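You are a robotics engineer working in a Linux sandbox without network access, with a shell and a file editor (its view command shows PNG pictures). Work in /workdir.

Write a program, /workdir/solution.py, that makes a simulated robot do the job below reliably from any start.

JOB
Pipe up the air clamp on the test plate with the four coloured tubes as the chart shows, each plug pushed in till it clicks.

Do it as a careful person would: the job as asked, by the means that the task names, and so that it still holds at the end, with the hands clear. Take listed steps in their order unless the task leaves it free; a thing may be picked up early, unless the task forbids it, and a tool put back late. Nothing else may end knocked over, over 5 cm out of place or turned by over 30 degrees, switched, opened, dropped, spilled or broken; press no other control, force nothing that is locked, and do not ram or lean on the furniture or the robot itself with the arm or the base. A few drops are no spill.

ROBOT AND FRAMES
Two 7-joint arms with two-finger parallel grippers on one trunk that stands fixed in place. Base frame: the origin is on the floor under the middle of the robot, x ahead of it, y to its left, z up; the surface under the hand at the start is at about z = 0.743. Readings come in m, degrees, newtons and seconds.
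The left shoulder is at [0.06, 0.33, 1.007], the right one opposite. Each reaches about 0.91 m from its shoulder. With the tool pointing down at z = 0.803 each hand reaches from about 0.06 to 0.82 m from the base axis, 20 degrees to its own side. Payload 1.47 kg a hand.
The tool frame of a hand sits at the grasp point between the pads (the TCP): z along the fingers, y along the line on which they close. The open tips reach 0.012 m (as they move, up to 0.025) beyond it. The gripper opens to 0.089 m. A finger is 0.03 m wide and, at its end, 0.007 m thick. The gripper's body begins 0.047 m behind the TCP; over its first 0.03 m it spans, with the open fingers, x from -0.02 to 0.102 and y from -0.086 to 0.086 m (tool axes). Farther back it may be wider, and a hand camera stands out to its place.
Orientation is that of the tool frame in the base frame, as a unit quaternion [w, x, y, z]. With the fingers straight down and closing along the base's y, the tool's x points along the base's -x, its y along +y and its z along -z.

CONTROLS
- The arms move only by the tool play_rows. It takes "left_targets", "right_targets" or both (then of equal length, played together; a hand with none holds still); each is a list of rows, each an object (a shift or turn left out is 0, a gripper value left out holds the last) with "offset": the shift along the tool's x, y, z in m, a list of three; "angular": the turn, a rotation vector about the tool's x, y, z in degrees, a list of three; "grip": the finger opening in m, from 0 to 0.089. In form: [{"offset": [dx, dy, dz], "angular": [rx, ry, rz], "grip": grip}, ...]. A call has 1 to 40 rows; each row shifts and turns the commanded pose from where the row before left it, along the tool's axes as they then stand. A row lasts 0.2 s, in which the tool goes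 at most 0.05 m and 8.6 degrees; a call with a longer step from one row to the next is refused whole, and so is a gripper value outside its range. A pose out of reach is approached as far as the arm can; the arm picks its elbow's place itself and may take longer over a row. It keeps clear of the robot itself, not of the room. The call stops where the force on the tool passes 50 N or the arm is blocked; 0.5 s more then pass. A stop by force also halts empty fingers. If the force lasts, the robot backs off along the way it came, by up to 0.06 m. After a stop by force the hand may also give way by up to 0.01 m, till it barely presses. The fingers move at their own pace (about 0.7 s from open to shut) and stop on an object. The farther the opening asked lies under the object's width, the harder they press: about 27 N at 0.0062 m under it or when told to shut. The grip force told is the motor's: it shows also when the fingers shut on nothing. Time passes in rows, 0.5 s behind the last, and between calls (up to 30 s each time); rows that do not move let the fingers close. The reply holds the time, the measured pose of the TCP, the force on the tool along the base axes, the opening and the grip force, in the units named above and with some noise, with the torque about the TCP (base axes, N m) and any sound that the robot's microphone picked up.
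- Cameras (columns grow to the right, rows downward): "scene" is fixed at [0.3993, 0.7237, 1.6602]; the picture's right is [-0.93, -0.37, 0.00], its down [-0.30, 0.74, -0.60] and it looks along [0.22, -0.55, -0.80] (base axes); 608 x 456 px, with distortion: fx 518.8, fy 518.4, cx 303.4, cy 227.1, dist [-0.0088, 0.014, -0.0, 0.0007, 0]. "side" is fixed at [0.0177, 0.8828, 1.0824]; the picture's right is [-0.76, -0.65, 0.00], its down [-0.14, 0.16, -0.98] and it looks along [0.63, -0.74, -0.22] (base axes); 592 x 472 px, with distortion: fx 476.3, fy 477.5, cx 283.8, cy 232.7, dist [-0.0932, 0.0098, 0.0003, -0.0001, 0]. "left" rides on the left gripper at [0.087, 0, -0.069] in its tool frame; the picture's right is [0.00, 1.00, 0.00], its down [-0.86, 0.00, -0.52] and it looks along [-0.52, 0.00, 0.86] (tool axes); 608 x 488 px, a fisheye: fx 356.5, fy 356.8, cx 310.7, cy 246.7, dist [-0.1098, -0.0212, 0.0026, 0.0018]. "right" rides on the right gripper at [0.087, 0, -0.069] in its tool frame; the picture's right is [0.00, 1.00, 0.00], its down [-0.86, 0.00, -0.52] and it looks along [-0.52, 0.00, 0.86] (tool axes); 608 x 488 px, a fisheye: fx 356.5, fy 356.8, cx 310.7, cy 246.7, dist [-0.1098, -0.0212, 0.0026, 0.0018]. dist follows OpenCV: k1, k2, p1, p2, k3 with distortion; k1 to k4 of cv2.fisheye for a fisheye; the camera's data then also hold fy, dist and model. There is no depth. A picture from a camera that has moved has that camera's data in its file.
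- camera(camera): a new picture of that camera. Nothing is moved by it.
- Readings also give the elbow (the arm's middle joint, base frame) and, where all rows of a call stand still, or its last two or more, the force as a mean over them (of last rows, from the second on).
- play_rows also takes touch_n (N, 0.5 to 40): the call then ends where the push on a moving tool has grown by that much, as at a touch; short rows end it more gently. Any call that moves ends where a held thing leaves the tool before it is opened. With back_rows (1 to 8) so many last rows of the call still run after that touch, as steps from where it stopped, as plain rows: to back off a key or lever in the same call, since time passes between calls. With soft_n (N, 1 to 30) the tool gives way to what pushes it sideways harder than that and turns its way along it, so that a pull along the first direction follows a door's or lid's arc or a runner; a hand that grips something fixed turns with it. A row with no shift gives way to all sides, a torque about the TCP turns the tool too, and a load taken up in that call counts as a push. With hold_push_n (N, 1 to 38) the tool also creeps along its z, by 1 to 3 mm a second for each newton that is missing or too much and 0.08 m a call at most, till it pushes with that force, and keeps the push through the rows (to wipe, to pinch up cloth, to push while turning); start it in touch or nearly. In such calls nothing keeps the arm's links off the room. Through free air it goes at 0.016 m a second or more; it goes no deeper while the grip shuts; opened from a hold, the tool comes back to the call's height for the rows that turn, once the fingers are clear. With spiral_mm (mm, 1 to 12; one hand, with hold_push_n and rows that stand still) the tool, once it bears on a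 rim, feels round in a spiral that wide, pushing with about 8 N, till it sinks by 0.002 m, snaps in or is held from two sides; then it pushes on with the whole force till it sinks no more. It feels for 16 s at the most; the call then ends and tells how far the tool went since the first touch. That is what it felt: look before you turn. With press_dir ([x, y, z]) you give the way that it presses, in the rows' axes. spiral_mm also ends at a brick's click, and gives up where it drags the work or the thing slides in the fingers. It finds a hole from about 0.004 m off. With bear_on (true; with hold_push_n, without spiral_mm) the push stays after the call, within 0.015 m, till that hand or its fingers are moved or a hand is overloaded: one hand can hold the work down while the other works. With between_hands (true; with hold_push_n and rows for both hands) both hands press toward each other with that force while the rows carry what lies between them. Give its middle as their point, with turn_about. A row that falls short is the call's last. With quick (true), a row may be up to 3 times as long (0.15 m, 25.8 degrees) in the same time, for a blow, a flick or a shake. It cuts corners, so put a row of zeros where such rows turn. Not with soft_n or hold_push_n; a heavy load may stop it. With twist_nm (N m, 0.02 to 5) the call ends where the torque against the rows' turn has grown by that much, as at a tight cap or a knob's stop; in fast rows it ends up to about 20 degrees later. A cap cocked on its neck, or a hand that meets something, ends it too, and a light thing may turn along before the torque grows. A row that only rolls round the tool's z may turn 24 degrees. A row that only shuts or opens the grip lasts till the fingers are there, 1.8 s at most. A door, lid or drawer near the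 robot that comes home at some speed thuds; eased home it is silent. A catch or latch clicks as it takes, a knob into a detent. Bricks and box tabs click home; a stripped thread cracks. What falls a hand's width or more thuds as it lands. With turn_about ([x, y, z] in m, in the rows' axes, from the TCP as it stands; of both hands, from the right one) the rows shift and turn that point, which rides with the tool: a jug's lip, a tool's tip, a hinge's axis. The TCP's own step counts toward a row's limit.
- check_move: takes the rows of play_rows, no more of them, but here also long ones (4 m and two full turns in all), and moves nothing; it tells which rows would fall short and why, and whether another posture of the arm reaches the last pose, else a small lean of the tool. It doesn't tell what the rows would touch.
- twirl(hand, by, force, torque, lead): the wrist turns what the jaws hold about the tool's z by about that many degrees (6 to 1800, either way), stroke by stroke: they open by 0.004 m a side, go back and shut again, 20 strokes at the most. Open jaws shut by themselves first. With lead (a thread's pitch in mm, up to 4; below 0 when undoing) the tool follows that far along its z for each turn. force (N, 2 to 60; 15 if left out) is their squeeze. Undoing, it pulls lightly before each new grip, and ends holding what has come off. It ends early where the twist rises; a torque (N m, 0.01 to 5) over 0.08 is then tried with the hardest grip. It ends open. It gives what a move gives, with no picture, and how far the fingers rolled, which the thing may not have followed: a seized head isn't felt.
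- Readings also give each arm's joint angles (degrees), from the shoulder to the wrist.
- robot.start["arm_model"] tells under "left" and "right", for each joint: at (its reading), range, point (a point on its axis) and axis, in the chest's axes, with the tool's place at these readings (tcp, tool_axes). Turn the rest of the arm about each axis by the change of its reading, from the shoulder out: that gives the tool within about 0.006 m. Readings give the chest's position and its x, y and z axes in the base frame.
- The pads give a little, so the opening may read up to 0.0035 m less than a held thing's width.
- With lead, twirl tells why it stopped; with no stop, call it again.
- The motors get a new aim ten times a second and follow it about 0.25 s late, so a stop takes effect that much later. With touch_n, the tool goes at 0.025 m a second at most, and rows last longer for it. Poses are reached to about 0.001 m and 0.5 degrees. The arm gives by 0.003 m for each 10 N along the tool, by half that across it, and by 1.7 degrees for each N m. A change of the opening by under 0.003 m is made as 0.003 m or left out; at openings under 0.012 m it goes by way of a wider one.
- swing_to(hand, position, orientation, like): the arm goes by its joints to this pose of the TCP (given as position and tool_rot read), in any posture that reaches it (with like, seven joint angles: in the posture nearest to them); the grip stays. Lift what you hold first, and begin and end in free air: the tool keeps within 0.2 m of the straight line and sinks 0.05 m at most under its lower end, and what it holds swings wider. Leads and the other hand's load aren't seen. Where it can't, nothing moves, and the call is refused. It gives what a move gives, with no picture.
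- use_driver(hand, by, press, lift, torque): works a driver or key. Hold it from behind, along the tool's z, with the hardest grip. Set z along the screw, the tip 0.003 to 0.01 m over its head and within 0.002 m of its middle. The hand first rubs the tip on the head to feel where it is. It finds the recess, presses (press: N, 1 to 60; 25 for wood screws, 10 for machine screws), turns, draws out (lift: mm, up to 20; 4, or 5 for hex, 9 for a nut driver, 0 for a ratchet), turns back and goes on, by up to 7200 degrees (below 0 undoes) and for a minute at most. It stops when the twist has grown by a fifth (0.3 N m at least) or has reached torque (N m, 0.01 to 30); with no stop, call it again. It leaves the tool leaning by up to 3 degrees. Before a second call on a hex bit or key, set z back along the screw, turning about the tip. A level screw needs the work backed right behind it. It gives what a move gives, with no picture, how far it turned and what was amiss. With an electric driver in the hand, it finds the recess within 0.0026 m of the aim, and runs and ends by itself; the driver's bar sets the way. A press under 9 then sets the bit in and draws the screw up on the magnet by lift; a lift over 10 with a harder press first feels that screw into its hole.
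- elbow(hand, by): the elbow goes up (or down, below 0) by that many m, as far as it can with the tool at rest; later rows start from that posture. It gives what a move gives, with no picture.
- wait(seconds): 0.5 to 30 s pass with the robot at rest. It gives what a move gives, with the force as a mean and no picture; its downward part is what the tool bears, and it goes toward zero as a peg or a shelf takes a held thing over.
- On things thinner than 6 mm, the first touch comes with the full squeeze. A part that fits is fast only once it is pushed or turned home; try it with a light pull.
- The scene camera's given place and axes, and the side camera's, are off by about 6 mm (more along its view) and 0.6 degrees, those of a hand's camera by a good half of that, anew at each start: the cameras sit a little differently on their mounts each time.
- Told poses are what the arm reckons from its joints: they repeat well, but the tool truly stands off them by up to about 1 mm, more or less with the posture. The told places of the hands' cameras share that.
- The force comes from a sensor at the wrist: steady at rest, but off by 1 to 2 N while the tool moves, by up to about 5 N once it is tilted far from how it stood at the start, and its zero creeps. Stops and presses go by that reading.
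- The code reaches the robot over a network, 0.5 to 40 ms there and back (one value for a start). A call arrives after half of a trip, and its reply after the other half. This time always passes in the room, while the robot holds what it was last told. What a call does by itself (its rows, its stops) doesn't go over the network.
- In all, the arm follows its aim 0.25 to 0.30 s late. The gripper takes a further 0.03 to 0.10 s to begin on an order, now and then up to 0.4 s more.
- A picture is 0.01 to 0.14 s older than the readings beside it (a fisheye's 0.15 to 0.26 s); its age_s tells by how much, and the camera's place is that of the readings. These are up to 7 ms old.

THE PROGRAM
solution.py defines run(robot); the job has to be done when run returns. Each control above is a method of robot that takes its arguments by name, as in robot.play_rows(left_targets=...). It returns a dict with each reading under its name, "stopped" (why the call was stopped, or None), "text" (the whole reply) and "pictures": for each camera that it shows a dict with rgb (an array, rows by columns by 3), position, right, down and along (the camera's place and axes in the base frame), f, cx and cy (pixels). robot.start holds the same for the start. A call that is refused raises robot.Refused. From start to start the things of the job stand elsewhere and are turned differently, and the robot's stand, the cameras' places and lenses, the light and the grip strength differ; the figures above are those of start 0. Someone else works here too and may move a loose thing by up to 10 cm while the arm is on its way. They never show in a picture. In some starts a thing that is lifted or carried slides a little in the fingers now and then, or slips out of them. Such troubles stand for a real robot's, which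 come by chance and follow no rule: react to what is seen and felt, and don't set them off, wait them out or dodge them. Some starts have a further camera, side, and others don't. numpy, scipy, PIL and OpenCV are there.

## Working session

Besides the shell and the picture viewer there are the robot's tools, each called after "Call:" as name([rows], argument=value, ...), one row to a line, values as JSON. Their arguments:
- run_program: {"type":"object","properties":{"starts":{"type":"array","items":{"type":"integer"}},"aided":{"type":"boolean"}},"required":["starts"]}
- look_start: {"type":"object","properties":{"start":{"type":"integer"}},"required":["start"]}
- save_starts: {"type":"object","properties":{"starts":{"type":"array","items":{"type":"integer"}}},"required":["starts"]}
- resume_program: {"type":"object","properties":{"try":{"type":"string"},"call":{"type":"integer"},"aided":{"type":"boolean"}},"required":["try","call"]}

Start 0 reads:
t: 0.0
left_position: [0.3918, 0.2465, 1.0684]
left_tool_rot: [0.0, 0.0, 1.0, 0.0]
left_wrist_force: [0.0, 0.0, 0.0]
left_ft_torque: [0.0, 0.0, 0.0]
left_width: 0.0888
left_grasp_force: 0.0
left_joint angles: [35.2, -28.0, -16.3, 125.5, -7.6, 81.6, -158.1]
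left_elbow: [-0.0071, 0.396, 1.2889]
right_position: [0.4437, -0.1309, 0.9916]
right_tool_rot: [0.0, 0.0, 1.0, 0.0]
right_wrist_force: [0.0, 0.0, 0.0]
right_ft_torque: [0.0, 0.0, 0.0]
right_width: 0.0888
right_grasp_force: 0.0
right_joint angles: [47.0, -8.4, -18.6, 121.5, -2.9, 66.5, -150.2]
right_elbow: [0.077, -0.3371, 1.304]
chest position: [-0.0002, -0.0001, 1.0071]
chest axes: [[1.0, 0.0, 0.0], [0.0, 1.0, 0.0], [0.0, 0.0, 1.0]]
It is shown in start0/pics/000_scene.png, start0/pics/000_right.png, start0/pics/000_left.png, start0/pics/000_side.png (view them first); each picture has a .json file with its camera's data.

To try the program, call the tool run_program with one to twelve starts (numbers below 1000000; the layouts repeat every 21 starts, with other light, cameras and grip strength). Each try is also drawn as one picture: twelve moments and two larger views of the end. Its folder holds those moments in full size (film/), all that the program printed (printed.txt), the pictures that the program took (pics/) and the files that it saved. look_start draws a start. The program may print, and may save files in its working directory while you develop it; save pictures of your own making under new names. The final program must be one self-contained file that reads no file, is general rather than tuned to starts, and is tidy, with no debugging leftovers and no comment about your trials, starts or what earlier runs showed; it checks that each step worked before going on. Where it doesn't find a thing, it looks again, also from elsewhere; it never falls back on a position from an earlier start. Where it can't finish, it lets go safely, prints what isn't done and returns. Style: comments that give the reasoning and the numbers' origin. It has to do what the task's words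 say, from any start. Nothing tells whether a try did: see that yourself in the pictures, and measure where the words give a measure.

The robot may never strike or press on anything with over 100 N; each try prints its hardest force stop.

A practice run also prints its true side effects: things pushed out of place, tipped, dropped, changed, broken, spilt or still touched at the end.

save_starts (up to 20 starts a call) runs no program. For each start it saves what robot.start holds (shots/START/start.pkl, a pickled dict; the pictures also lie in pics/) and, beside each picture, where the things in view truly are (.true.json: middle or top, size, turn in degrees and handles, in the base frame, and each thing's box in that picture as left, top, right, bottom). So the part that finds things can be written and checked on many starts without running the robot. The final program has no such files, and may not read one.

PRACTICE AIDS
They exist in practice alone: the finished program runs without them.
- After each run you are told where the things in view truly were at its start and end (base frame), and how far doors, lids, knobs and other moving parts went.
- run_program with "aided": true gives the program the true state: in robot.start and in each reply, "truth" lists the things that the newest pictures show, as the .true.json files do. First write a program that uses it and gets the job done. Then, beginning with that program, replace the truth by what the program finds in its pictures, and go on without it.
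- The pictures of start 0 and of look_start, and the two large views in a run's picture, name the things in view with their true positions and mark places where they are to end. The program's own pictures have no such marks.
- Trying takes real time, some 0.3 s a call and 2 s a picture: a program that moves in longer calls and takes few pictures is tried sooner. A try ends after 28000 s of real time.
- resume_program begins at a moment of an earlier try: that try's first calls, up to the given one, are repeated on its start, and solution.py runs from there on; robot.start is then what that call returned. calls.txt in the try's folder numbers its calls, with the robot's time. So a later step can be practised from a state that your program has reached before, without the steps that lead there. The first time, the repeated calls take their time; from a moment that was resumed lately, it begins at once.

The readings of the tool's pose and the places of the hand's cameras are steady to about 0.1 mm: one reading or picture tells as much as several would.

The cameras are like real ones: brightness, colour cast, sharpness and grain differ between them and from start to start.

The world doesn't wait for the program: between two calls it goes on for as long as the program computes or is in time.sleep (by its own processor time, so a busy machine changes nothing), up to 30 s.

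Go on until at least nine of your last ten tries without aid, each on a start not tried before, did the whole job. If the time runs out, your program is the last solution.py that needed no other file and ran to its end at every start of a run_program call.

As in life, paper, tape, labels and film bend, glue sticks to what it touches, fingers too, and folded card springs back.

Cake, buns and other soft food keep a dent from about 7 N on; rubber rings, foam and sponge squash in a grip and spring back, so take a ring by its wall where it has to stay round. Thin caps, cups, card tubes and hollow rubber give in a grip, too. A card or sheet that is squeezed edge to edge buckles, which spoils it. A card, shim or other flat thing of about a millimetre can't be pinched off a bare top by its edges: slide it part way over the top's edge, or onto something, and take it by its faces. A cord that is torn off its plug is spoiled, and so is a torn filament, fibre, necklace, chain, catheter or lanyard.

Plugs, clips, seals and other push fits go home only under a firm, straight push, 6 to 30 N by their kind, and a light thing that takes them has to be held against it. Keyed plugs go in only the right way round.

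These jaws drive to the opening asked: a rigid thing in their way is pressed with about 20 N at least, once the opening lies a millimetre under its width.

```bash
cd /workdir && ls -laR . | head -50 && cat start0/pics/*.json && nproc && free -g && python3 -c "import cv2, scipy, numpy; print(cv2.__version__, scipy.__version__, numpy.__version__)"
```

```text
.:
total 16
drwxr-xr-x  4 agent agent 4096 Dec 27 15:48 .
drwxr-xr-x 22 root  root  4096 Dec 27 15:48 ..
drwxr-xr-x  2 agent agent 4096 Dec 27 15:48 pics
drwxr-xr-x  3 agent agent 4096 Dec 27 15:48 start0

./pics:
total 8
drwxr-xr-x 2 agent agent 4096 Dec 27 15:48 .
drwxr-xr-x 4 agent agent 4096 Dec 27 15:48 ..

./start0:
total 12
drwxr-xr-x 3 agent agent 4096 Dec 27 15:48 .
drwxr-xr-x 4 agent agent 4096 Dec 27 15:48 ..
drwxr-xr-x 2 agent agent 4096 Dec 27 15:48 pics

./start0/pics:
total 1724
drwxr-xr-x 2 agent agent   4096 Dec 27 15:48 .
drwxr-xr-x 3 agent agent   4096 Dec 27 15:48 ..
-rw-r--r-- 1 agent agent    272 Jan  1  1970 000_left.json
-rw-r--r-- 1 agent agent 457186 Jan  1  1970 000_left.png
-rw-r--r-- 1 agent agent    272 Jan  1  1970 000_right.json
-rw-r--r-- 1 agent agent 393060 Jan  1  1970 000_right.png
-rw-r--r-- 1 agent agent    274 Jan  1  1970 000_scene.json
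-rw-r--r-- 1 agent agent 450450 Jan  1  1970 000_scene.png
-rw-r--r-- 1 agent agent    275 Jan  1  1970 000_side.json
-rw-r--r-- 1 agent agent 434268 Jan  1  1970 000_side.png
{"position": [0.3055, 0.2478, 1.1377], "right": [-0.0009, 1.0, 0.0012], "down": [0.8556, 0.0001, 0.5177], "along": [0.5177, 0.0015, -0.8556], "f": 356.5, "cx": 310.7, "cy": 246.7, "fy": 356.8, "dist": [-0.1098, -0.0212, 0.0026, 0.0018], "model": "fisheye", "age_s": 0.234}{"position": [0.3562, -0.1311, 1.0613], "right": [-0.001, 1.0, 0.0012], "down": [0.8556, 0.0002, 0.5177], "along": [0.5177, 0.0015, -0.8556], "f": 356.5, "cx": 310.7, "cy": 246.7, "fy": 356.8, "dist": [-0.1098, -0.0212, 0.0026, 0.0018], "model": "fisheye", "age_s": 0.241}{"position": [0.3993, 0.7237, 1.6602], "right": [-0.9275, -0.3739, 0.0], "down": [-0.3002, 0.7447, -0.5961], "along": [0.2229, -0.5529, -0.8029], "f": 518.8, "cx": 303.4, "cy": 227.1, "fy": 518.4, "dist": [-0.0088, 0.014, -0.0, 0.0007, 0], "model": "radial", "age_s": 0.095}{"position": [0.0177, 0.8828, 1.0824], "right": [-0.76, -0.6499, 0.0], "down": [-0.1404, 0.1642, -0.9764], "along": [0.6345, -0.7421, -0.2161], "f": 476.3, "cx": 283.8, "cy": 232.7, "fy": 477.5, "dist": [-0.0932, 0.0098, 0.0003, -0.0001, 0], "model": "radial", "age_s": 0.07}2
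               total        used        free      shared  buff/cache   available
Mem:               3           0           3           0           0           3
Swap:              0           0           0
4.12.0 1.16.1 2.3.5
```

View /workdir/start0/pics/000_scene.png

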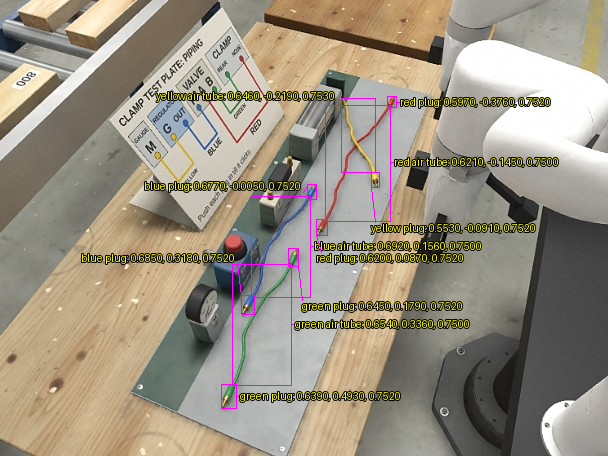

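View /workdir/start0/pics/000_right.png

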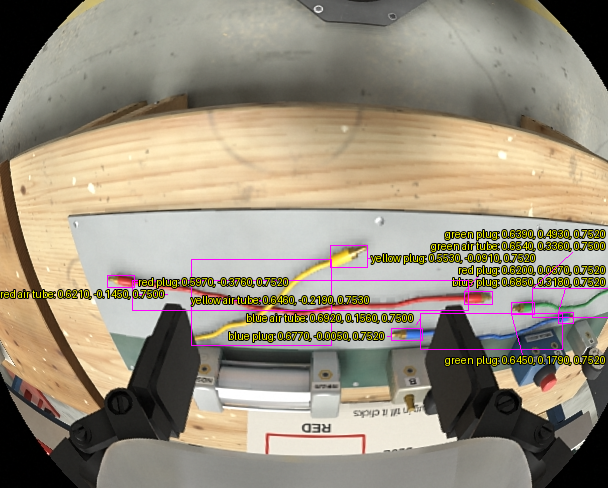

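View /workdir/start0/pics/000_left.png

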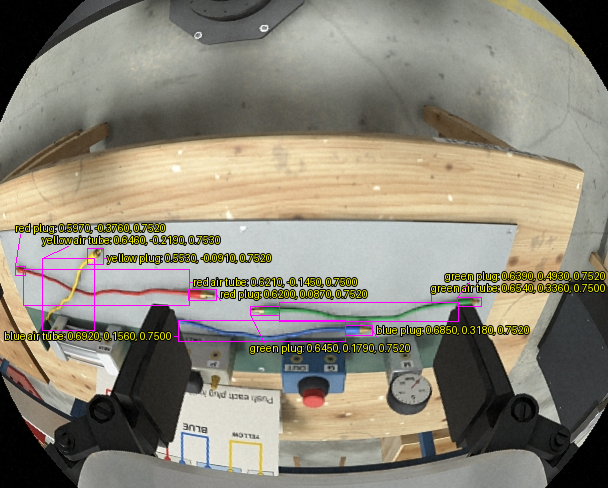

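View /workdir/start0/pics/000_side.png

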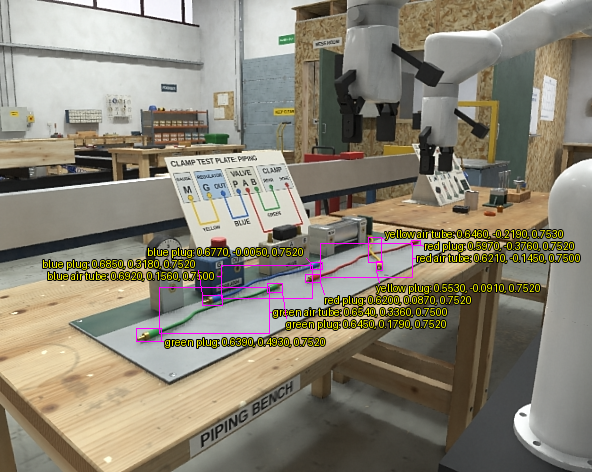

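Call:
save_starts(starts=[0,1,2,3,4,5,6,7,8,9,10,11,12,13,14,15,16,17,18,19])

```text
shots/0: start.pkl, pics/000_scene.true.json, pics/000_right.true.json, pics/000_left.true.json, pics/000_side.true.json
shots/1: start.pkl, pics/000_scene.true.json, pics/000_right.true.json, pics/000_left.true.json, pics/000_side.true.json
shots/2: start.pkl, pics/000_scene.true.json, pics/000_right.true.json, pics/000_left.true.json, pics/000_side.true.json
shots/3: start.pkl, pics/000_scene.true.json, pics/000_right.true.json, pics/000_left.true.json, pics/000_side.true.json
shots/4: start.pkl, pics/000_scene.true.json, pics/000_right.true.json, pics/000_left.true.json, pics/000_side.true.json
shots/5: start.pkl, pics/000_scene.true.json, pics/000_right.true.json, pics/000_left.true.json, pics/000_side.true.json
shots/6: start.pkl, pics/000_scene.true.json, pics/000_right.true.json, pics/000_left.true.json, pics/000_side.true.json
shots/7: start.pkl, pics/000_scene.true.json, pics/000_right.true.json, pics/000_left.true.json, pics/000_side.true.json
shots/8: start.pkl, pics/000_scene.true.json, pics/000_right.true.json, pics/000_left.true.json, pics/000_side.true.json
shots/9: start.pkl, pics/000_scene.true.json, pics/000_right.true.json, pics/000_left.true.json, pics/000_side.true.json
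shots/10: start.pkl, pics/000_scene.true.json, pics/000_right.true.json, pics/000_left.true.json, pics/000_side.true.json
shots/11: start.pkl, pics/000_scene.true.json, pics/000_right.true.json, pics/000_left.true.json, pics/000_side.true.json
shots/12: start.pkl, pics/000_scene.true.json, pics/000_right.true.json, pics/000_left.true.json, pics/000_side.true.json
shots/13: start.pkl, pics/000_scene.true.json, pics/000_right.true.json, pics/000_left.true.json, pics/000_side.true.json
shots/14: start.pkl, pics/000_scene.true.json, pics/000_right.true.json, pics/000_left.true.json, pics/000_side.true.json
shots/15: start.pkl, pics/000_scene.true.json, pics/000_right.true.json, pics/000_left.true.json, pics/000_side.true.json
shots/16: start.pkl, pics/000_scene.true.json, pics/000_right.true.json, pics/000_left.true.json, pics/000_side.true.json
shots/17: start.pkl, pics/000_scene.true.json, pics/000_right.true.json, pics/000_left.true.json, pics/000_side.true.json
shots/18: start.pkl, pics/000_scene.true.json, pics/000_right.true.json, pics/000_left.true.json, pics/000_side.true.json
shots/19: start.pkl, pics/000_scene.true.json, pics/000_right.true.json, pics/000_left.true.json, pics/000_side.true.json
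```

```bash
cd /workdir && ls shots/0 shots/0/pics && cat shots/0/pics/000_scene.true.json && echo && python3 -c "
import pickle
d=pickle.load(open('shots/0/start.pkl','rb'))
for k,v in d.items():
    if k=='pictures':
        for c,p in v.items(): print(c,{kk:(vv if kk!='rgb' else vv.shape) for kk,vv in p.items()})
    else: print(k,':',v)
"
```

```text
shots/0:
pics
start.pkl

shots/0/pics:
000_left.json
000_left.png
000_left.true.json
000_right.json
000_right.png
000_right.true.json
000_scene.json
000_scene.png
000_scene.true.json
000_side.json
000_side.png
000_side.true.json
{"time_s": 0.0, "things": [{"name": "yellow air tube", "centre": [0.646, -0.219, 0.753], "corners": [[0.562, -0.107, 0.752], [0.562, -0.107, 0.752], [0.724, -0.335, 0.752], [0.724, -0.335, 0.752]], "top_z": 0.755, "box": [341, 98, 375, 172]}, {"name": "yellow plug", "centre": [0.553, -0.091, 0.752], "size": [0.013, 0.013, 0.042], "yaw": 27.0, "tilt": 90, "foot_top_z": [0.744, 0.76], "box": [371, 172, 379, 187]}, {"name": "blue air tube", "centre": [0.692, 0.156, 0.75], "corners": [[0.685, 0.299, 0.752], [0.677, 0.014, 0.752], [0.677, 0.014, 0.752], [0.685, 0.299, 0.752]], "top_z": 0.753, "box": [251, 196, 310, 297]}, {"name": "blue plug", "centre": [0.685, 0.318, 0.752], "size": [0.013, 0.013, 0.042], "yaw": -1.0, "tilt": 90, "foot_top_z": [0.746, 0.759], "box": [241, 295, 254, 314]}, {"name": "blue plug", "centre": [0.677, -0.005, 0.752], "size": [0.013, 0.013, 0.042], "yaw": 178.0, "tilt": 90, "foot_top_z": [0.746, 0.759], "box": [307, 184, 316, 199]}, {"name": "red air tube", "centre": [0.621, -0.145, 0.75], "corners": [[0.619, 0.068, 0.752], [0.598, -0.358, 0.752], [0.598, -0.358, 0.752], [0.619, 0.068, 0.752]], "top_z": 0.753, "box": [325, 105, 390, 221]}, {"name": "red plug", "centre": [0.62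, 0.087, 0.752], "size": [0.013, 0.013, 0.042], "yaw": 0.0, "tilt": 90, "foot_top_z": [0.746, 0.759], "box": [316, 219, 327, 235]}, {"name": "red plug", "centre": [0.597, -0.376, 0.752], "size": [0.013, 0.013, 0.042], "yaw": 5.0, "tilt": 90, "foot_top_z": [0.746, 0.759], "box": [387, 96, 396, 107]}, {"name": "green air tube", "centre": [0.654, 0.336, 0.75], "corners": [[0.64, 0.474, 0.752], [0.64, 0.474, 0.752], [0.645, 0.198, 0.752], [0.645, 0.198, 0.752]], "top_z": 0.753, "box": [232, 264, 291, 385]}, {"name": "green plug", "centre": [0.639, 0.493, 0.752], "size": [0.013, 0.013, 0.042], "yaw": 2.0, "tilt": 90, "foot_top_z": [0.746, 0.759], "box": [221, 384, 236, 408]}, {"name": "green plug", "centre": [0.645, 0.179, 0.752], "size": [0.013, 0.013, 0.042], "yaw": -180.0, "tilt": 90, "foot_top_z": [0.746, 0.759], "box": [288, 248, 298, 266]}]}
stopped : None
text : t: 0.0
left_position: [0.3918, 0.2465, 1.0684]
left_tool_rot: [0.0, 0.0, 1.0, 0.0]
left_wrist_force: [0.0, 0.0, 0.0]
left_ft_torque: [0.0, 0.0, 0.0]
left_width: 0.0888
left_grasp_force: 0.0
left_joint angles: [35.2, -28.0, -16.3, 125.5, -7.6, 81.6, -158.1]
left_elbow: [-0.0071, 0.396, 1.2889]
right_position: [0.4437, -0.1309, 0.9916]
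right_tool_rot: [0.0, 0.0, 1.0, 0.0]
right_wrist_force: [0.0, 0.0, 0.0]
right_ft_torque: [0.0, 0.0, 0.0]
right_width: 0.0888
right_grasp_force: 0.0
right_joint angles: [47.0, -8.4, -18.6, 121.5, -2.9, 66.5, -150.2]
right_elbow: [0.077, -0.3371, 1.304]
chest position: [-0.0002, -0.0001, 1.0071]
chest axes: [[1.0, 0.0, 0.0], [0.0, 1.0, 0.0], [0.0, 0.0, 1.0]]
t : 0.0
left_position : [0.3918, 0.2465, 1.0684]
left_tool_rot : [0.0, 0.0, 1.0, 0.0]
left_wrist_force : [0.0, 0.0, 0.0]
left_ft_torque : [0.0, 0.0, 0.0]
left_width : 0.0888
left_grasp_force : 0.0
left_joint angles : [35.2, -28.0, -16.3, 125.5, -7.6, 81.6, -158.1]
left_elbow : [-0.0071, 0.396, 1.2889]
right_position : [0.4437, -0.1309, 0.9916]
right_tool_rot : [0.0, 0.0, 1.0, 0.0]
right_wrist_force : [0.0, 0.0, 0.0]
right_ft_torque : [0.0, 0.0, 0.0]
right_width : 0.0888
right_grasp_force : 0.0
right_joint angles : [47.0, -8.4, -18.6, 121.5, -2.9, 66.5, -150.2]
right_elbow : [0.077, -0.3371, 1.304]
chest position : [-0.0002, -0.0001, 1.0071]
chest axes : [[1.0, 0.0, 0.0], [0.0, 1.0, 0.0], [0.0, 0.0, 1.0]]
scene {'position': array([0.3993, 0.7237, 1.6602]), 'right': array([-0.9275, -0.3739,  0.    ]), 'down': array([-0.3002,  0.7447, -0.5961]), 'along': array([ 0.2229, -0.5529, -0.8029]), 'f': 518.8, 'cx': 303.4, 'cy': 227.1, 'fy': 518.4, 'dist': array([-0.0088,  0.014 , -0.    ,  0.0007,  0.    ]), 'model': 'radial', 'age_s': 0.095, 'rgb': (456, 608, 3)}
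right {'position': array([ 0.3562, -0.1311,  1.0613]), 'right': array([-0.001 ,  1.    ,  0.0012]), 'down': array([8.556e-01, 2.000e-04, 5.177e-01]), 'along': array([ 0.5177,  0.0015, -0.8556]), 'f': 356.5, 'cx': 310.7, 'cy': 246.7, 'fy': 356.8, 'dist': array([-0.1098, -0.0212,  0.0026,  0.0018]), 'model': 'fisheye', 'age_s': 0.241, 'rgb': (488, 608, 3)}
left {'position': array([0.3055, 0.2478, 1.1377]), 'right': array([-9.0e-04,  1.0e+00,  1.2e-03]), 'down': array([8.556e-01, 1.000e-04, 5.177e-01]), 'along': array([ 0.5177,  0.0015, -0.8556]), 'f': 356.5, 'cx': 310.7, 'cy': 246.7, 'fy': 356.8, 'dist': array([-0.1098, -0.0212,  0.0026,  0.0018]), 'model': 'fisheye', 'age_s': 0.234, 'rgb': (488, 608, 3)}
side {'position': array([0.0177, 0.8828, 1.0824]), 'right': array([-0.76  , -0.6499,  0.    ]), 'down': array([-0.1404,  0.1642, -0.9764]), 'along': array([ 0.6345, -0.7421, -0.2161]), 'f': 476.3, 'cx': 283.8, 'cy': 232.7, 'fy': 477.5, 'dist': array([-0.0932,  0.0098,  0.0003, -0.0001,  0.    ]), 'model': 'radial', 'age_s': 0.07, 'rgb': (472, 592, 3)}
arm_model : {'left': {'at': [35.19, -27.98, -16.29, 125.5, -7.63, 81.57, -158.13], 'range': [[-175.0, 175.0], [-116.0, 118.0], [-175.0, 175.0], [-3.0, 181.0], [-175.0, 175.0], [-95.0, 178.0], [-175.0, 175.0]], 'point': [[0.06, 0.33, 0.0], [0.06, 0.33, 0.0], [-0.0523, 0.4092, 0.2588], [-0.0075, 0.3956, 0.2824], [0.3213, 0.2749, 0.3083], [0.3213, 0.2749, 0.3083], [0.3918, 0.2466, 0.2113]], 'axis': [[0.0, 0.0, -1.0], [0.5763, 0.8172, 0.0], [0.3834, -0.2704, -0.8831], [0.3507, 0.9272, -0.1316], [-0.9182, 0.3681, 0.1463], [0.3721, 0.9282, -0.0003], [-0.0002, 0.0004, 1.0]], 'slides': [False, False, False, False, False, False, False], 'tcp': [0.3919, 0.2465, 0.0615], 'tool_axes': [[-1.0, -0.0004, -0.0002], [-0.0004, 1.0, -0.0004],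 [0.0002, -0.0004, -1.0]]}, 'right': {'at': [47.03, -8.41, -18.57, 121.5, -2.92, 66.49, -150.23], 'range': [[-175.0, 175.0], [-116.0, 118.0], [-175.0, 175.0], [-3.0, 181.0], [-175.0, 175.0], [-95.0, 178.0], [-175.0, 175.0]], 'point': [[0.06, -0.33, 0.0], [0.06, -0.33, 0.0], [0.0308, -0.3613, 0.2899], [0.0766, -0.3367, 0.2971], [0.3779, -0.1687, 0.2315], [0.3779, -0.1687, 0.2315], [0.4438, -0.1309, 0.1345]], 'axis': [[0.0, 0.0, 1.0], [-0.7317, 0.6816, 0.0], [-0.0997, -0.107, 0.9893], [-0.4788, 0.8767, 0.0466], [0.7958, 0.4558, -0.3988], [-0.4971, 0.8677, -0.0001], [0.0001, 0.0, -1.0]], 'slides': [False, False, False, False, False, False, False], 'tcp': [0.4438, -0.1309, -0.0153], 'tool_axes': [[-1.0, -0.0007, -0.0001], [-0.0007, 1.0, 0.0], [0.0001, 0.0, -1.0]]}}
```

Call:
save_starts(starts=[20,21,22,23,24,25,26,27,28,29,30,31,32,33,34,35,36,37,38,39])

```text
shots/20: start.pkl, pics/000_scene.true.json, pics/000_right.true.json, pics/000_left.true.json, pics/000_side.true.json
shots/21: start.pkl, pics/000_scene.true.json, pics/000_right.true.json, pics/000_left.true.json, pics/000_side.true.json
shots/22: start.pkl, pics/000_scene.true.json, pics/000_right.true.json, pics/000_left.true.json, pics/000_side.true.json
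shots/23: start.pkl, pics/000_scene.true.json, pics/000_right.true.json, pics/000_left.true.json, pics/000_side.true.json
shots/24: start.pkl, pics/000_scene.true.json, pics/000_right.true.json, pics/000_left.true.json, pics/000_side.true.json
shots/25: start.pkl, pics/000_scene.true.json, pics/000_right.true.json, pics/000_left.true.json, pics/000_side.true.json
shots/26: start.pkl, pics/000_scene.true.json, pics/000_right.true.json, pics/000_left.true.json, pics/000_side.true.json
shots/27: start.pkl, pics/000_scene.true.json, pics/000_right.true.json, pics/000_left.true.json, pics/000_side.true.json
shots/28: start.pkl, pics/000_scene.true.json, pics/000_right.true.json, pics/000_left.true.json, pics/000_side.true.json
shots/29: start.pkl, pics/000_scene.true.json, pics/000_right.true.json, pics/000_left.true.json, pics/000_side.true.json
shots/30: start.pkl, pics/000_scene.true.json, pics/000_right.true.json, pics/000_left.true.json, pics/000_side.true.json
shots/31: start.pkl, pics/000_scene.true.json, pics/000_right.true.json, pics/000_left.true.json, pics/000_side.true.json
shots/32: start.pkl, pics/000_scene.true.json, pics/000_right.true.json, pics/000_left.true.json, pics/000_side.true.json
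shots/33: start.pkl, pics/000_scene.true.json, pics/000_right.true.json, pics/000_left.true.json, pics/000_side.true.json
shots/34: start.pkl, pics/000_scene.true.json, pics/000_right.true.json, pics/000_left.true.json, pics/000_side.true.json
shots/35: start.pkl, pics/000_scene.true.json, pics/000_right.true.json, pics/000_left.true.json, pics/000_side.true.json
shots/36: start.pkl, pics/000_scene.true.json, pics/000_right.true.json, pics/000_left.true.json, pics/000_side.true.json
shots/37: start.pkl, pics/000_scene.true.json, pics/000_right.true.json, pics/000_left.true.json, pics/000_side.true.json
shots/38: start.pkl, pics/000_scene.true.json, pics/000_right.true.json, pics/000_left.true.json, pics/000_side.true.json
shots/39: start.pkl, pics/000_scene.true.json, pics/000_right.true.json, pics/000_left.true.json, pics/000_side.true.json
```

```bash
cd /workdir && mkdir -p dev view && cat > dev/mont.py <<'EOF'
import pickle,sys,cv2,numpy as np
def load(s): return pickle.load(open(f'/workdir/shots/{s}/start.pkl','rb'))
def mont(ims,cols,name):
    h=max(i.shape[0] for i in ims); w=max(i.shape[1] for i in ims)
    rows=(len(ims)+cols-1)//cols
    M=np.zeros((h*rows,w*cols,3),np.uint8)
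    for k,i in enumerate(ims):
        M[(k//cols)*h:(k//cols)*h+i.shape[0],(k%cols)*w:(k%cols)*w+i.shape[1]]=i
    cv2.imwrite(name,M[:,:,::-1])
if __name__=='__main__':
    for j,grp in enumerate([range(0,6),range(6,12),range(12,18),range(18,24)]):
        ims=[]
        for s in grp:
            im=load(s)['pictures']['scene']['rgb'].copy()
            cv2.putText(im,str(s),(5,20),0,0.7,(255,0,255),2); ims.append(im)
        mont(ims,3,f'/workdir/view/scenes{j}.png')
EOF
python3 dev/mont.py; python3 -c "
import pickle,numpy as np
for s in range(40):
    d=pickle.load(open(f'/workdir/shots/{s}/start.pkl','rb'))
    print(s,d['left_position'],d['right_position'],d['chest position'],list(d['pictures']),d['pictures']['scene']['position'],d['pictures']['scene']['f'],d['pictures']['left']['f'],d['pictures']['left']['rgb'].shape,d['pictures']['scene']['rgb'].shape)
"
```

```text
0 [0.3918, 0.2465, 1.0684] [0.4437, -0.1309, 0.9916] [-0.0002, -0.0001, 1.0071] ['scene', 'right', 'left', 'side'] [0.3993 0.7237 1.6602] 518.8 356.5 (488, 608, 3) (456, 608, 3)
1 [0.4479, 0.2347, 0.9957] [0.428, -0.1752, 1.0428] [-0.0, -0.0, 1.0071] ['scene', 'right', 'left', 'side'] [ 0.6618 -0.9117  1.9247] 596.1 356.5 (488, 608, 3) (456, 608, 3)
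2 [0.4404, 0.1409, 1.0317] [0.3925, -0.2449, 1.0519] [0.0, 0.0002, 1.0068] ['scene', 'right', 'left', 'side'] [ 0.2947 -0.9157  1.4155] 456.7 356.5 (488, 608, 3) (456, 608, 3)
3 [0.4882, 0.2169, 0.9845] [0.4375, -0.154, 1.0023] [0.0002, 0.0001, 1.007] ['scene', 'right', 'left', 'side'] [0.573  0.8967 1.3995] 455.5 356.5 (488, 608, 3) (456, 608, 3)
4 [0.615, 0.2086, 0.9775] [0.4142, -0.206, 1.0454] [-0.0001, -0.0001, 1.0071] ['scene', 'right', 'left', 'side'] [ 0.7205 -0.7889  2.03  ] 594.1 356.5 (488, 608, 3) (456, 608, 3)
5 [0.4607, 0.2603, 1.0534] [0.449, -0.112, 1.0507] [0.0001, 0.0001, 1.0071] ['scene', 'right', 'left', 'side'] [ 0.8087 -0.7334  1.5254] 477.7 356.5 (488, 608, 3) (456, 608, 3)
6 [0.4335, 0.2689, 1.0206] [0.3828, -0.084, 1.0626] [-0.0001, -0.0, 1.0071] ['scene', 'right', 'left', 'side'] [ 0.2977 -0.5049  1.7332] 417.8 356.5 (488, 608, 3) (456, 608, 3)
7 [0.4341, 0.1601, 0.9991] [0.4825, -0.2504, 0.996] [-0.0002, 0.0001, 1.007] ['scene', 'right', 'left', 'side'] [0.3844 0.5629 1.7108] 500.5 356.5 (488, 608, 3) (456, 608, 3)
8 [0.409, 0.2181, 1.0829] [0.4537, -0.0912, 1.039] [0.0, -0.0002, 1.0071] ['scene', 'right', 'left', 'side'] [0.5965 0.6674 1.7211] 412.9 356.5 (488, 608, 3) (456, 608, 3)
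9 [0.4497, 0.1112, 0.9931] [0.4562, -0.3115, 1.0197] [0.0002, -0.0002, 1.007] ['scene', 'right', 'left', 'side'] [0.4464 0.6685 1.5006] 481.2 356.5 (488, 608, 3) (456, 608, 3)
10 [0.4454, 0.1239, 1.0301] [0.43, -0.1703, 1.0314] [-0.0, -0.0002, 1.0069] ['scene', 'right', 'left', 'side'] [0.119  0.7353 1.4545] 603.8 356.5 (488, 608, 3) (456, 608, 3)
11 [0.3776, 0.1065, 1.0636] [0.4294, -0.1727, 1.0426] [0.0, 0.0001, 1.0071] ['scene', 'right', 'left', 'side'] [ 0.5561 -0.7147  1.6818] 426.7 356.5 (488, 608, 3) (456, 608, 3)
12 [0.4439, 0.1309, 1.0529] [0.5419, -0.2213, 0.9902] [0.0001, -0.0001, 1.0071] ['scene', 'right', 'left', 'side'] [0.2984 0.7649 1.4836] 574.1 356.5 (488, 608, 3) (456, 608, 3)
13 [0.4471, 0.1201, 0.977] [0.431, -0.1699, 1.0171] [-0.0001, 0.0001, 1.0071] ['scene', 'right', 'left', 'side'] [ 0.6393 -0.8141  1.5802] 440.5 356.5 (488, 608, 3) (456, 608, 3)
14 [0.4219, 0.1902, 1.0713] [0.4165, -0.2038, 1.0381] [-0.0001, 0.0, 1.0071] ['scene', 'right', 'left', 'side'] [0.2319 0.2492 2.2158] 607.4 356.5 (488, 608, 3) (456, 608, 3)
15 [0.3852, 0.0683, 1.0754] [0.4279, -0.373, 1.008] [0.0001, -0.0001, 1.0071] ['scene', 'right', 'left', 'side'] [0.2995 0.6785 1.4538] 548.4 356.5 (488, 608, 3) (456, 608, 3)
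16 [0.4335, 0.1621, 0.9981] [0.4435, -0.1328, 1.0116] [0.0001, 0.0003, 1.0071] ['scene', 'right', 'left', 'side'] [0.3946 0.2648 1.8799] 575.7 356.5 (488, 608, 3) (456, 608, 3)
17 [0.4337, 0.1617, 1.0347] [0.4209, -0.1933, 1.074] [0.0001, 0.0001, 1.007] ['scene', 'right', 'left', 'side'] [0.4495 0.7847 1.4944] 499.1 356.5 (488, 608, 3) (456, 608, 3)
18 [0.3997, 0.2335, 1.0686] [0.4341, -0.1603, 1.0009] [0.0001, 0.0, 1.007] ['scene', 'right', 'left', 'side'] [-0.0054  1.0444  1.6651] 607.4 356.5 (488, 608, 3) (456, 608, 3)
19 [0.3814, 0.0894, 1.0771] [0.4156, -0.2042, 1.0509] [0.0001, 0.0, 1.0069] ['scene', 'right', 'left', 'side'] [0.4583 0.7274 1.4955] 492.5 356.5 (488, 608, 3) (456, 608, 3)
20 [0.3898, 0.0373, 1.0833] [0.3854, -0.2565, 1.0833] [-0.0001, -0.0001, 1.007] ['scene', 'right', 'left', 'side'] [0.3014 0.6975 1.4159] 583.7 356.5 (488, 608, 3) (456, 608, 3)
21 [0.4591, 0.2569, 1.0655] [0.4408, -0.1413, 1.0228] [0.0001, 0.0001, 1.007] ['scene', 'right', 'left', 'side'] [0.3982 0.905  1.4407] 534.7 356.5 (488, 608, 3) (456, 608, 3)
22 [0.4206, 0.1924, 1.013] [0.4336, -0.1641, 1.0252] [0.0, -0.0001, 1.0069] ['scene', 'right', 'left', 'side'] [0.3643 0.5571 1.7449] 518.7 356.5 (488, 608, 3) (456, 608, 3)
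23 [0.4283, 0.1751, 1.0765] [0.4045, -0.2261, 1.061] [-0.0002, 0.0001, 1.007] ['scene', 'right', 'left', 'side'] [0.0407 1.0567 1.5757] 607.4 356.5 (488, 608, 3) (456, 608, 3)
24 [0.4358, 0.1557, 1.0211] [0.4442, -0.1304, 1.0582] [-0.0001, -0.0001, 1.0068] ['scene', 'right', 'left', 'side'] [ 0.0941 -0.6816  1.5366] 525.6 356.5 (488, 608, 3) (456, 608, 3)
25 [0.371, 0.1254, 1.0786] [0.4226, -0.1888, 1.046] [0.0001, 0.0001, 1.0071] ['scene', 'right', 'left', 'side'] [0.1542 1.3715 1.9578] 607.4 356.5 (488, 608, 3) (456, 608, 3)
26 [0.4117, 0.2116, 1.0782] [0.4966, -0.0988, 0.9844] [-0.0, -0.0001, 1.0069] ['scene', 'right', 'left', 'side'] [0.3512 0.8928 1.4303] 544.3 356.5 (488, 608, 3) (456, 608, 3)
27 [0.3828, 0.2598, 1.0734] [0.438, -0.1501, 1.0024] [0.0, -0.0002, 1.0071] ['scene', 'right', 'left', 'side'] [0.3374 0.6993 1.672 ] 536.7 356.5 (488, 608, 3) (456, 608, 3)
28 [0.438, 0.1474, 0.9972] [0.4021, -0.2307, 1.0436] [0.0, -0.0001, 1.0071] ['scene', 'right', 'left', 'side'] [ 0.6344 -0.888   1.482 ] 451.2 356.5 (488, 608, 3) (456, 608, 3)
29 [0.4105, 0.2139, 1.0708] [0.5378, -0.1995, 0.9789] [0.0, -0.0, 1.0071] ['scene', 'right', 'left', 'side'] [-0.0288  1.0875  1.5961] 607.4 356.5 (488, 608, 3) (456, 608, 3)
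30 [0.3869, 0.0595, 1.0715] [0.3769, -0.268, 1.0812] [-0.0002, -0.0, 1.0069] ['scene', 'right', 'left', 'side'] [-0.0462 -1.0688  1.7013] 607.4 356.5 (488, 608, 3) (456, 608, 3)
31 [0.4393, 0.1441, 1.0524] [0.5076, -0.3015, 0.9802] [0.0001, -0.0001, 1.007] ['scene', 'right', 'left', 'side'] [0.567  0.6514 1.6467] 412.4 356.5 (488, 608, 3) (456, 608, 3)
32 [0.4338, 0.1618, 1.0734] [0.4306, -0.1713, 1.009] [-0.0001, -0.0001, 1.007] ['scene', 'right', 'left', 'side'] [0.7109 0.5747 1.6867] 410.7 356.5 (488, 608, 3) (456, 608, 3)
33 [0.4392, 0.1461, 0.9861] [0.5435, -0.2707, 0.9786] [0.0, -0.0001, 1.0069] ['scene', 'right', 'left', 'side'] [0.5777 0.7601 1.534 ] 430.8 356.5 (488, 608, 3) (456, 608, 3)
34 [0.4421, 0.1371, 0.9981] [0.5477, -0.2369, 0.9968] [0.0001, -0.0002, 1.0071] ['scene', 'right', 'left', 'side'] [0.4699 0.6116 1.6866] 450.1 356.5 (488, 608, 3) (456, 608, 3)
35 [0.4326, 0.1641, 0.9958] [0.4209, -0.1937, 1.0148] [-0.0001, 0.0, 1.0069] ['scene', 'right', 'left', 'side'] [ 0.3564 -0.2797  1.8695] 436.7 356.5 (488, 608, 3) (456, 608, 3)
36 [0.5331, 0.0994, 0.978] [0.4379, -0.3686, 1.0301] [0.0, -0.0001, 1.0069] ['scene', 'right', 'left', 'side'] [-0.0668 -1.1054  1.6822] 607.4 356.5 (488, 608, 3) (456, 608, 3)
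37 [0.4785, 0.2665, 1.0032] [0.4217, -0.1897, 1.0661] [-0.0001, -0.0, 1.007] ['scene', 'right', 'left', 'side'] [ 0.3609 -0.7542  1.5604] 424.4 356.5 (488, 608, 3) (456, 608, 3)
38 [0.4239, 0.1857, 1.0105] [0.6063, -0.2603, 1.0003] [-0.0001, -0.0, 1.007] ['scene', 'right', 'left', 'side'] [0.3839 0.5273 1.7397] 496.4 356.5 (488, 608, 3) (456, 608, 3)
39 [0.3869, 0.2548, 1.0785] [0.4483, -0.1145, 0.9815] [-0.0001, -0.0001, 1.0069] ['scene', 'right', 'left', 'side'] [ 0.4059 -0.6518  1.6415] 419.2 356.5 (488, 608, 3) (456, 608, 3)
```

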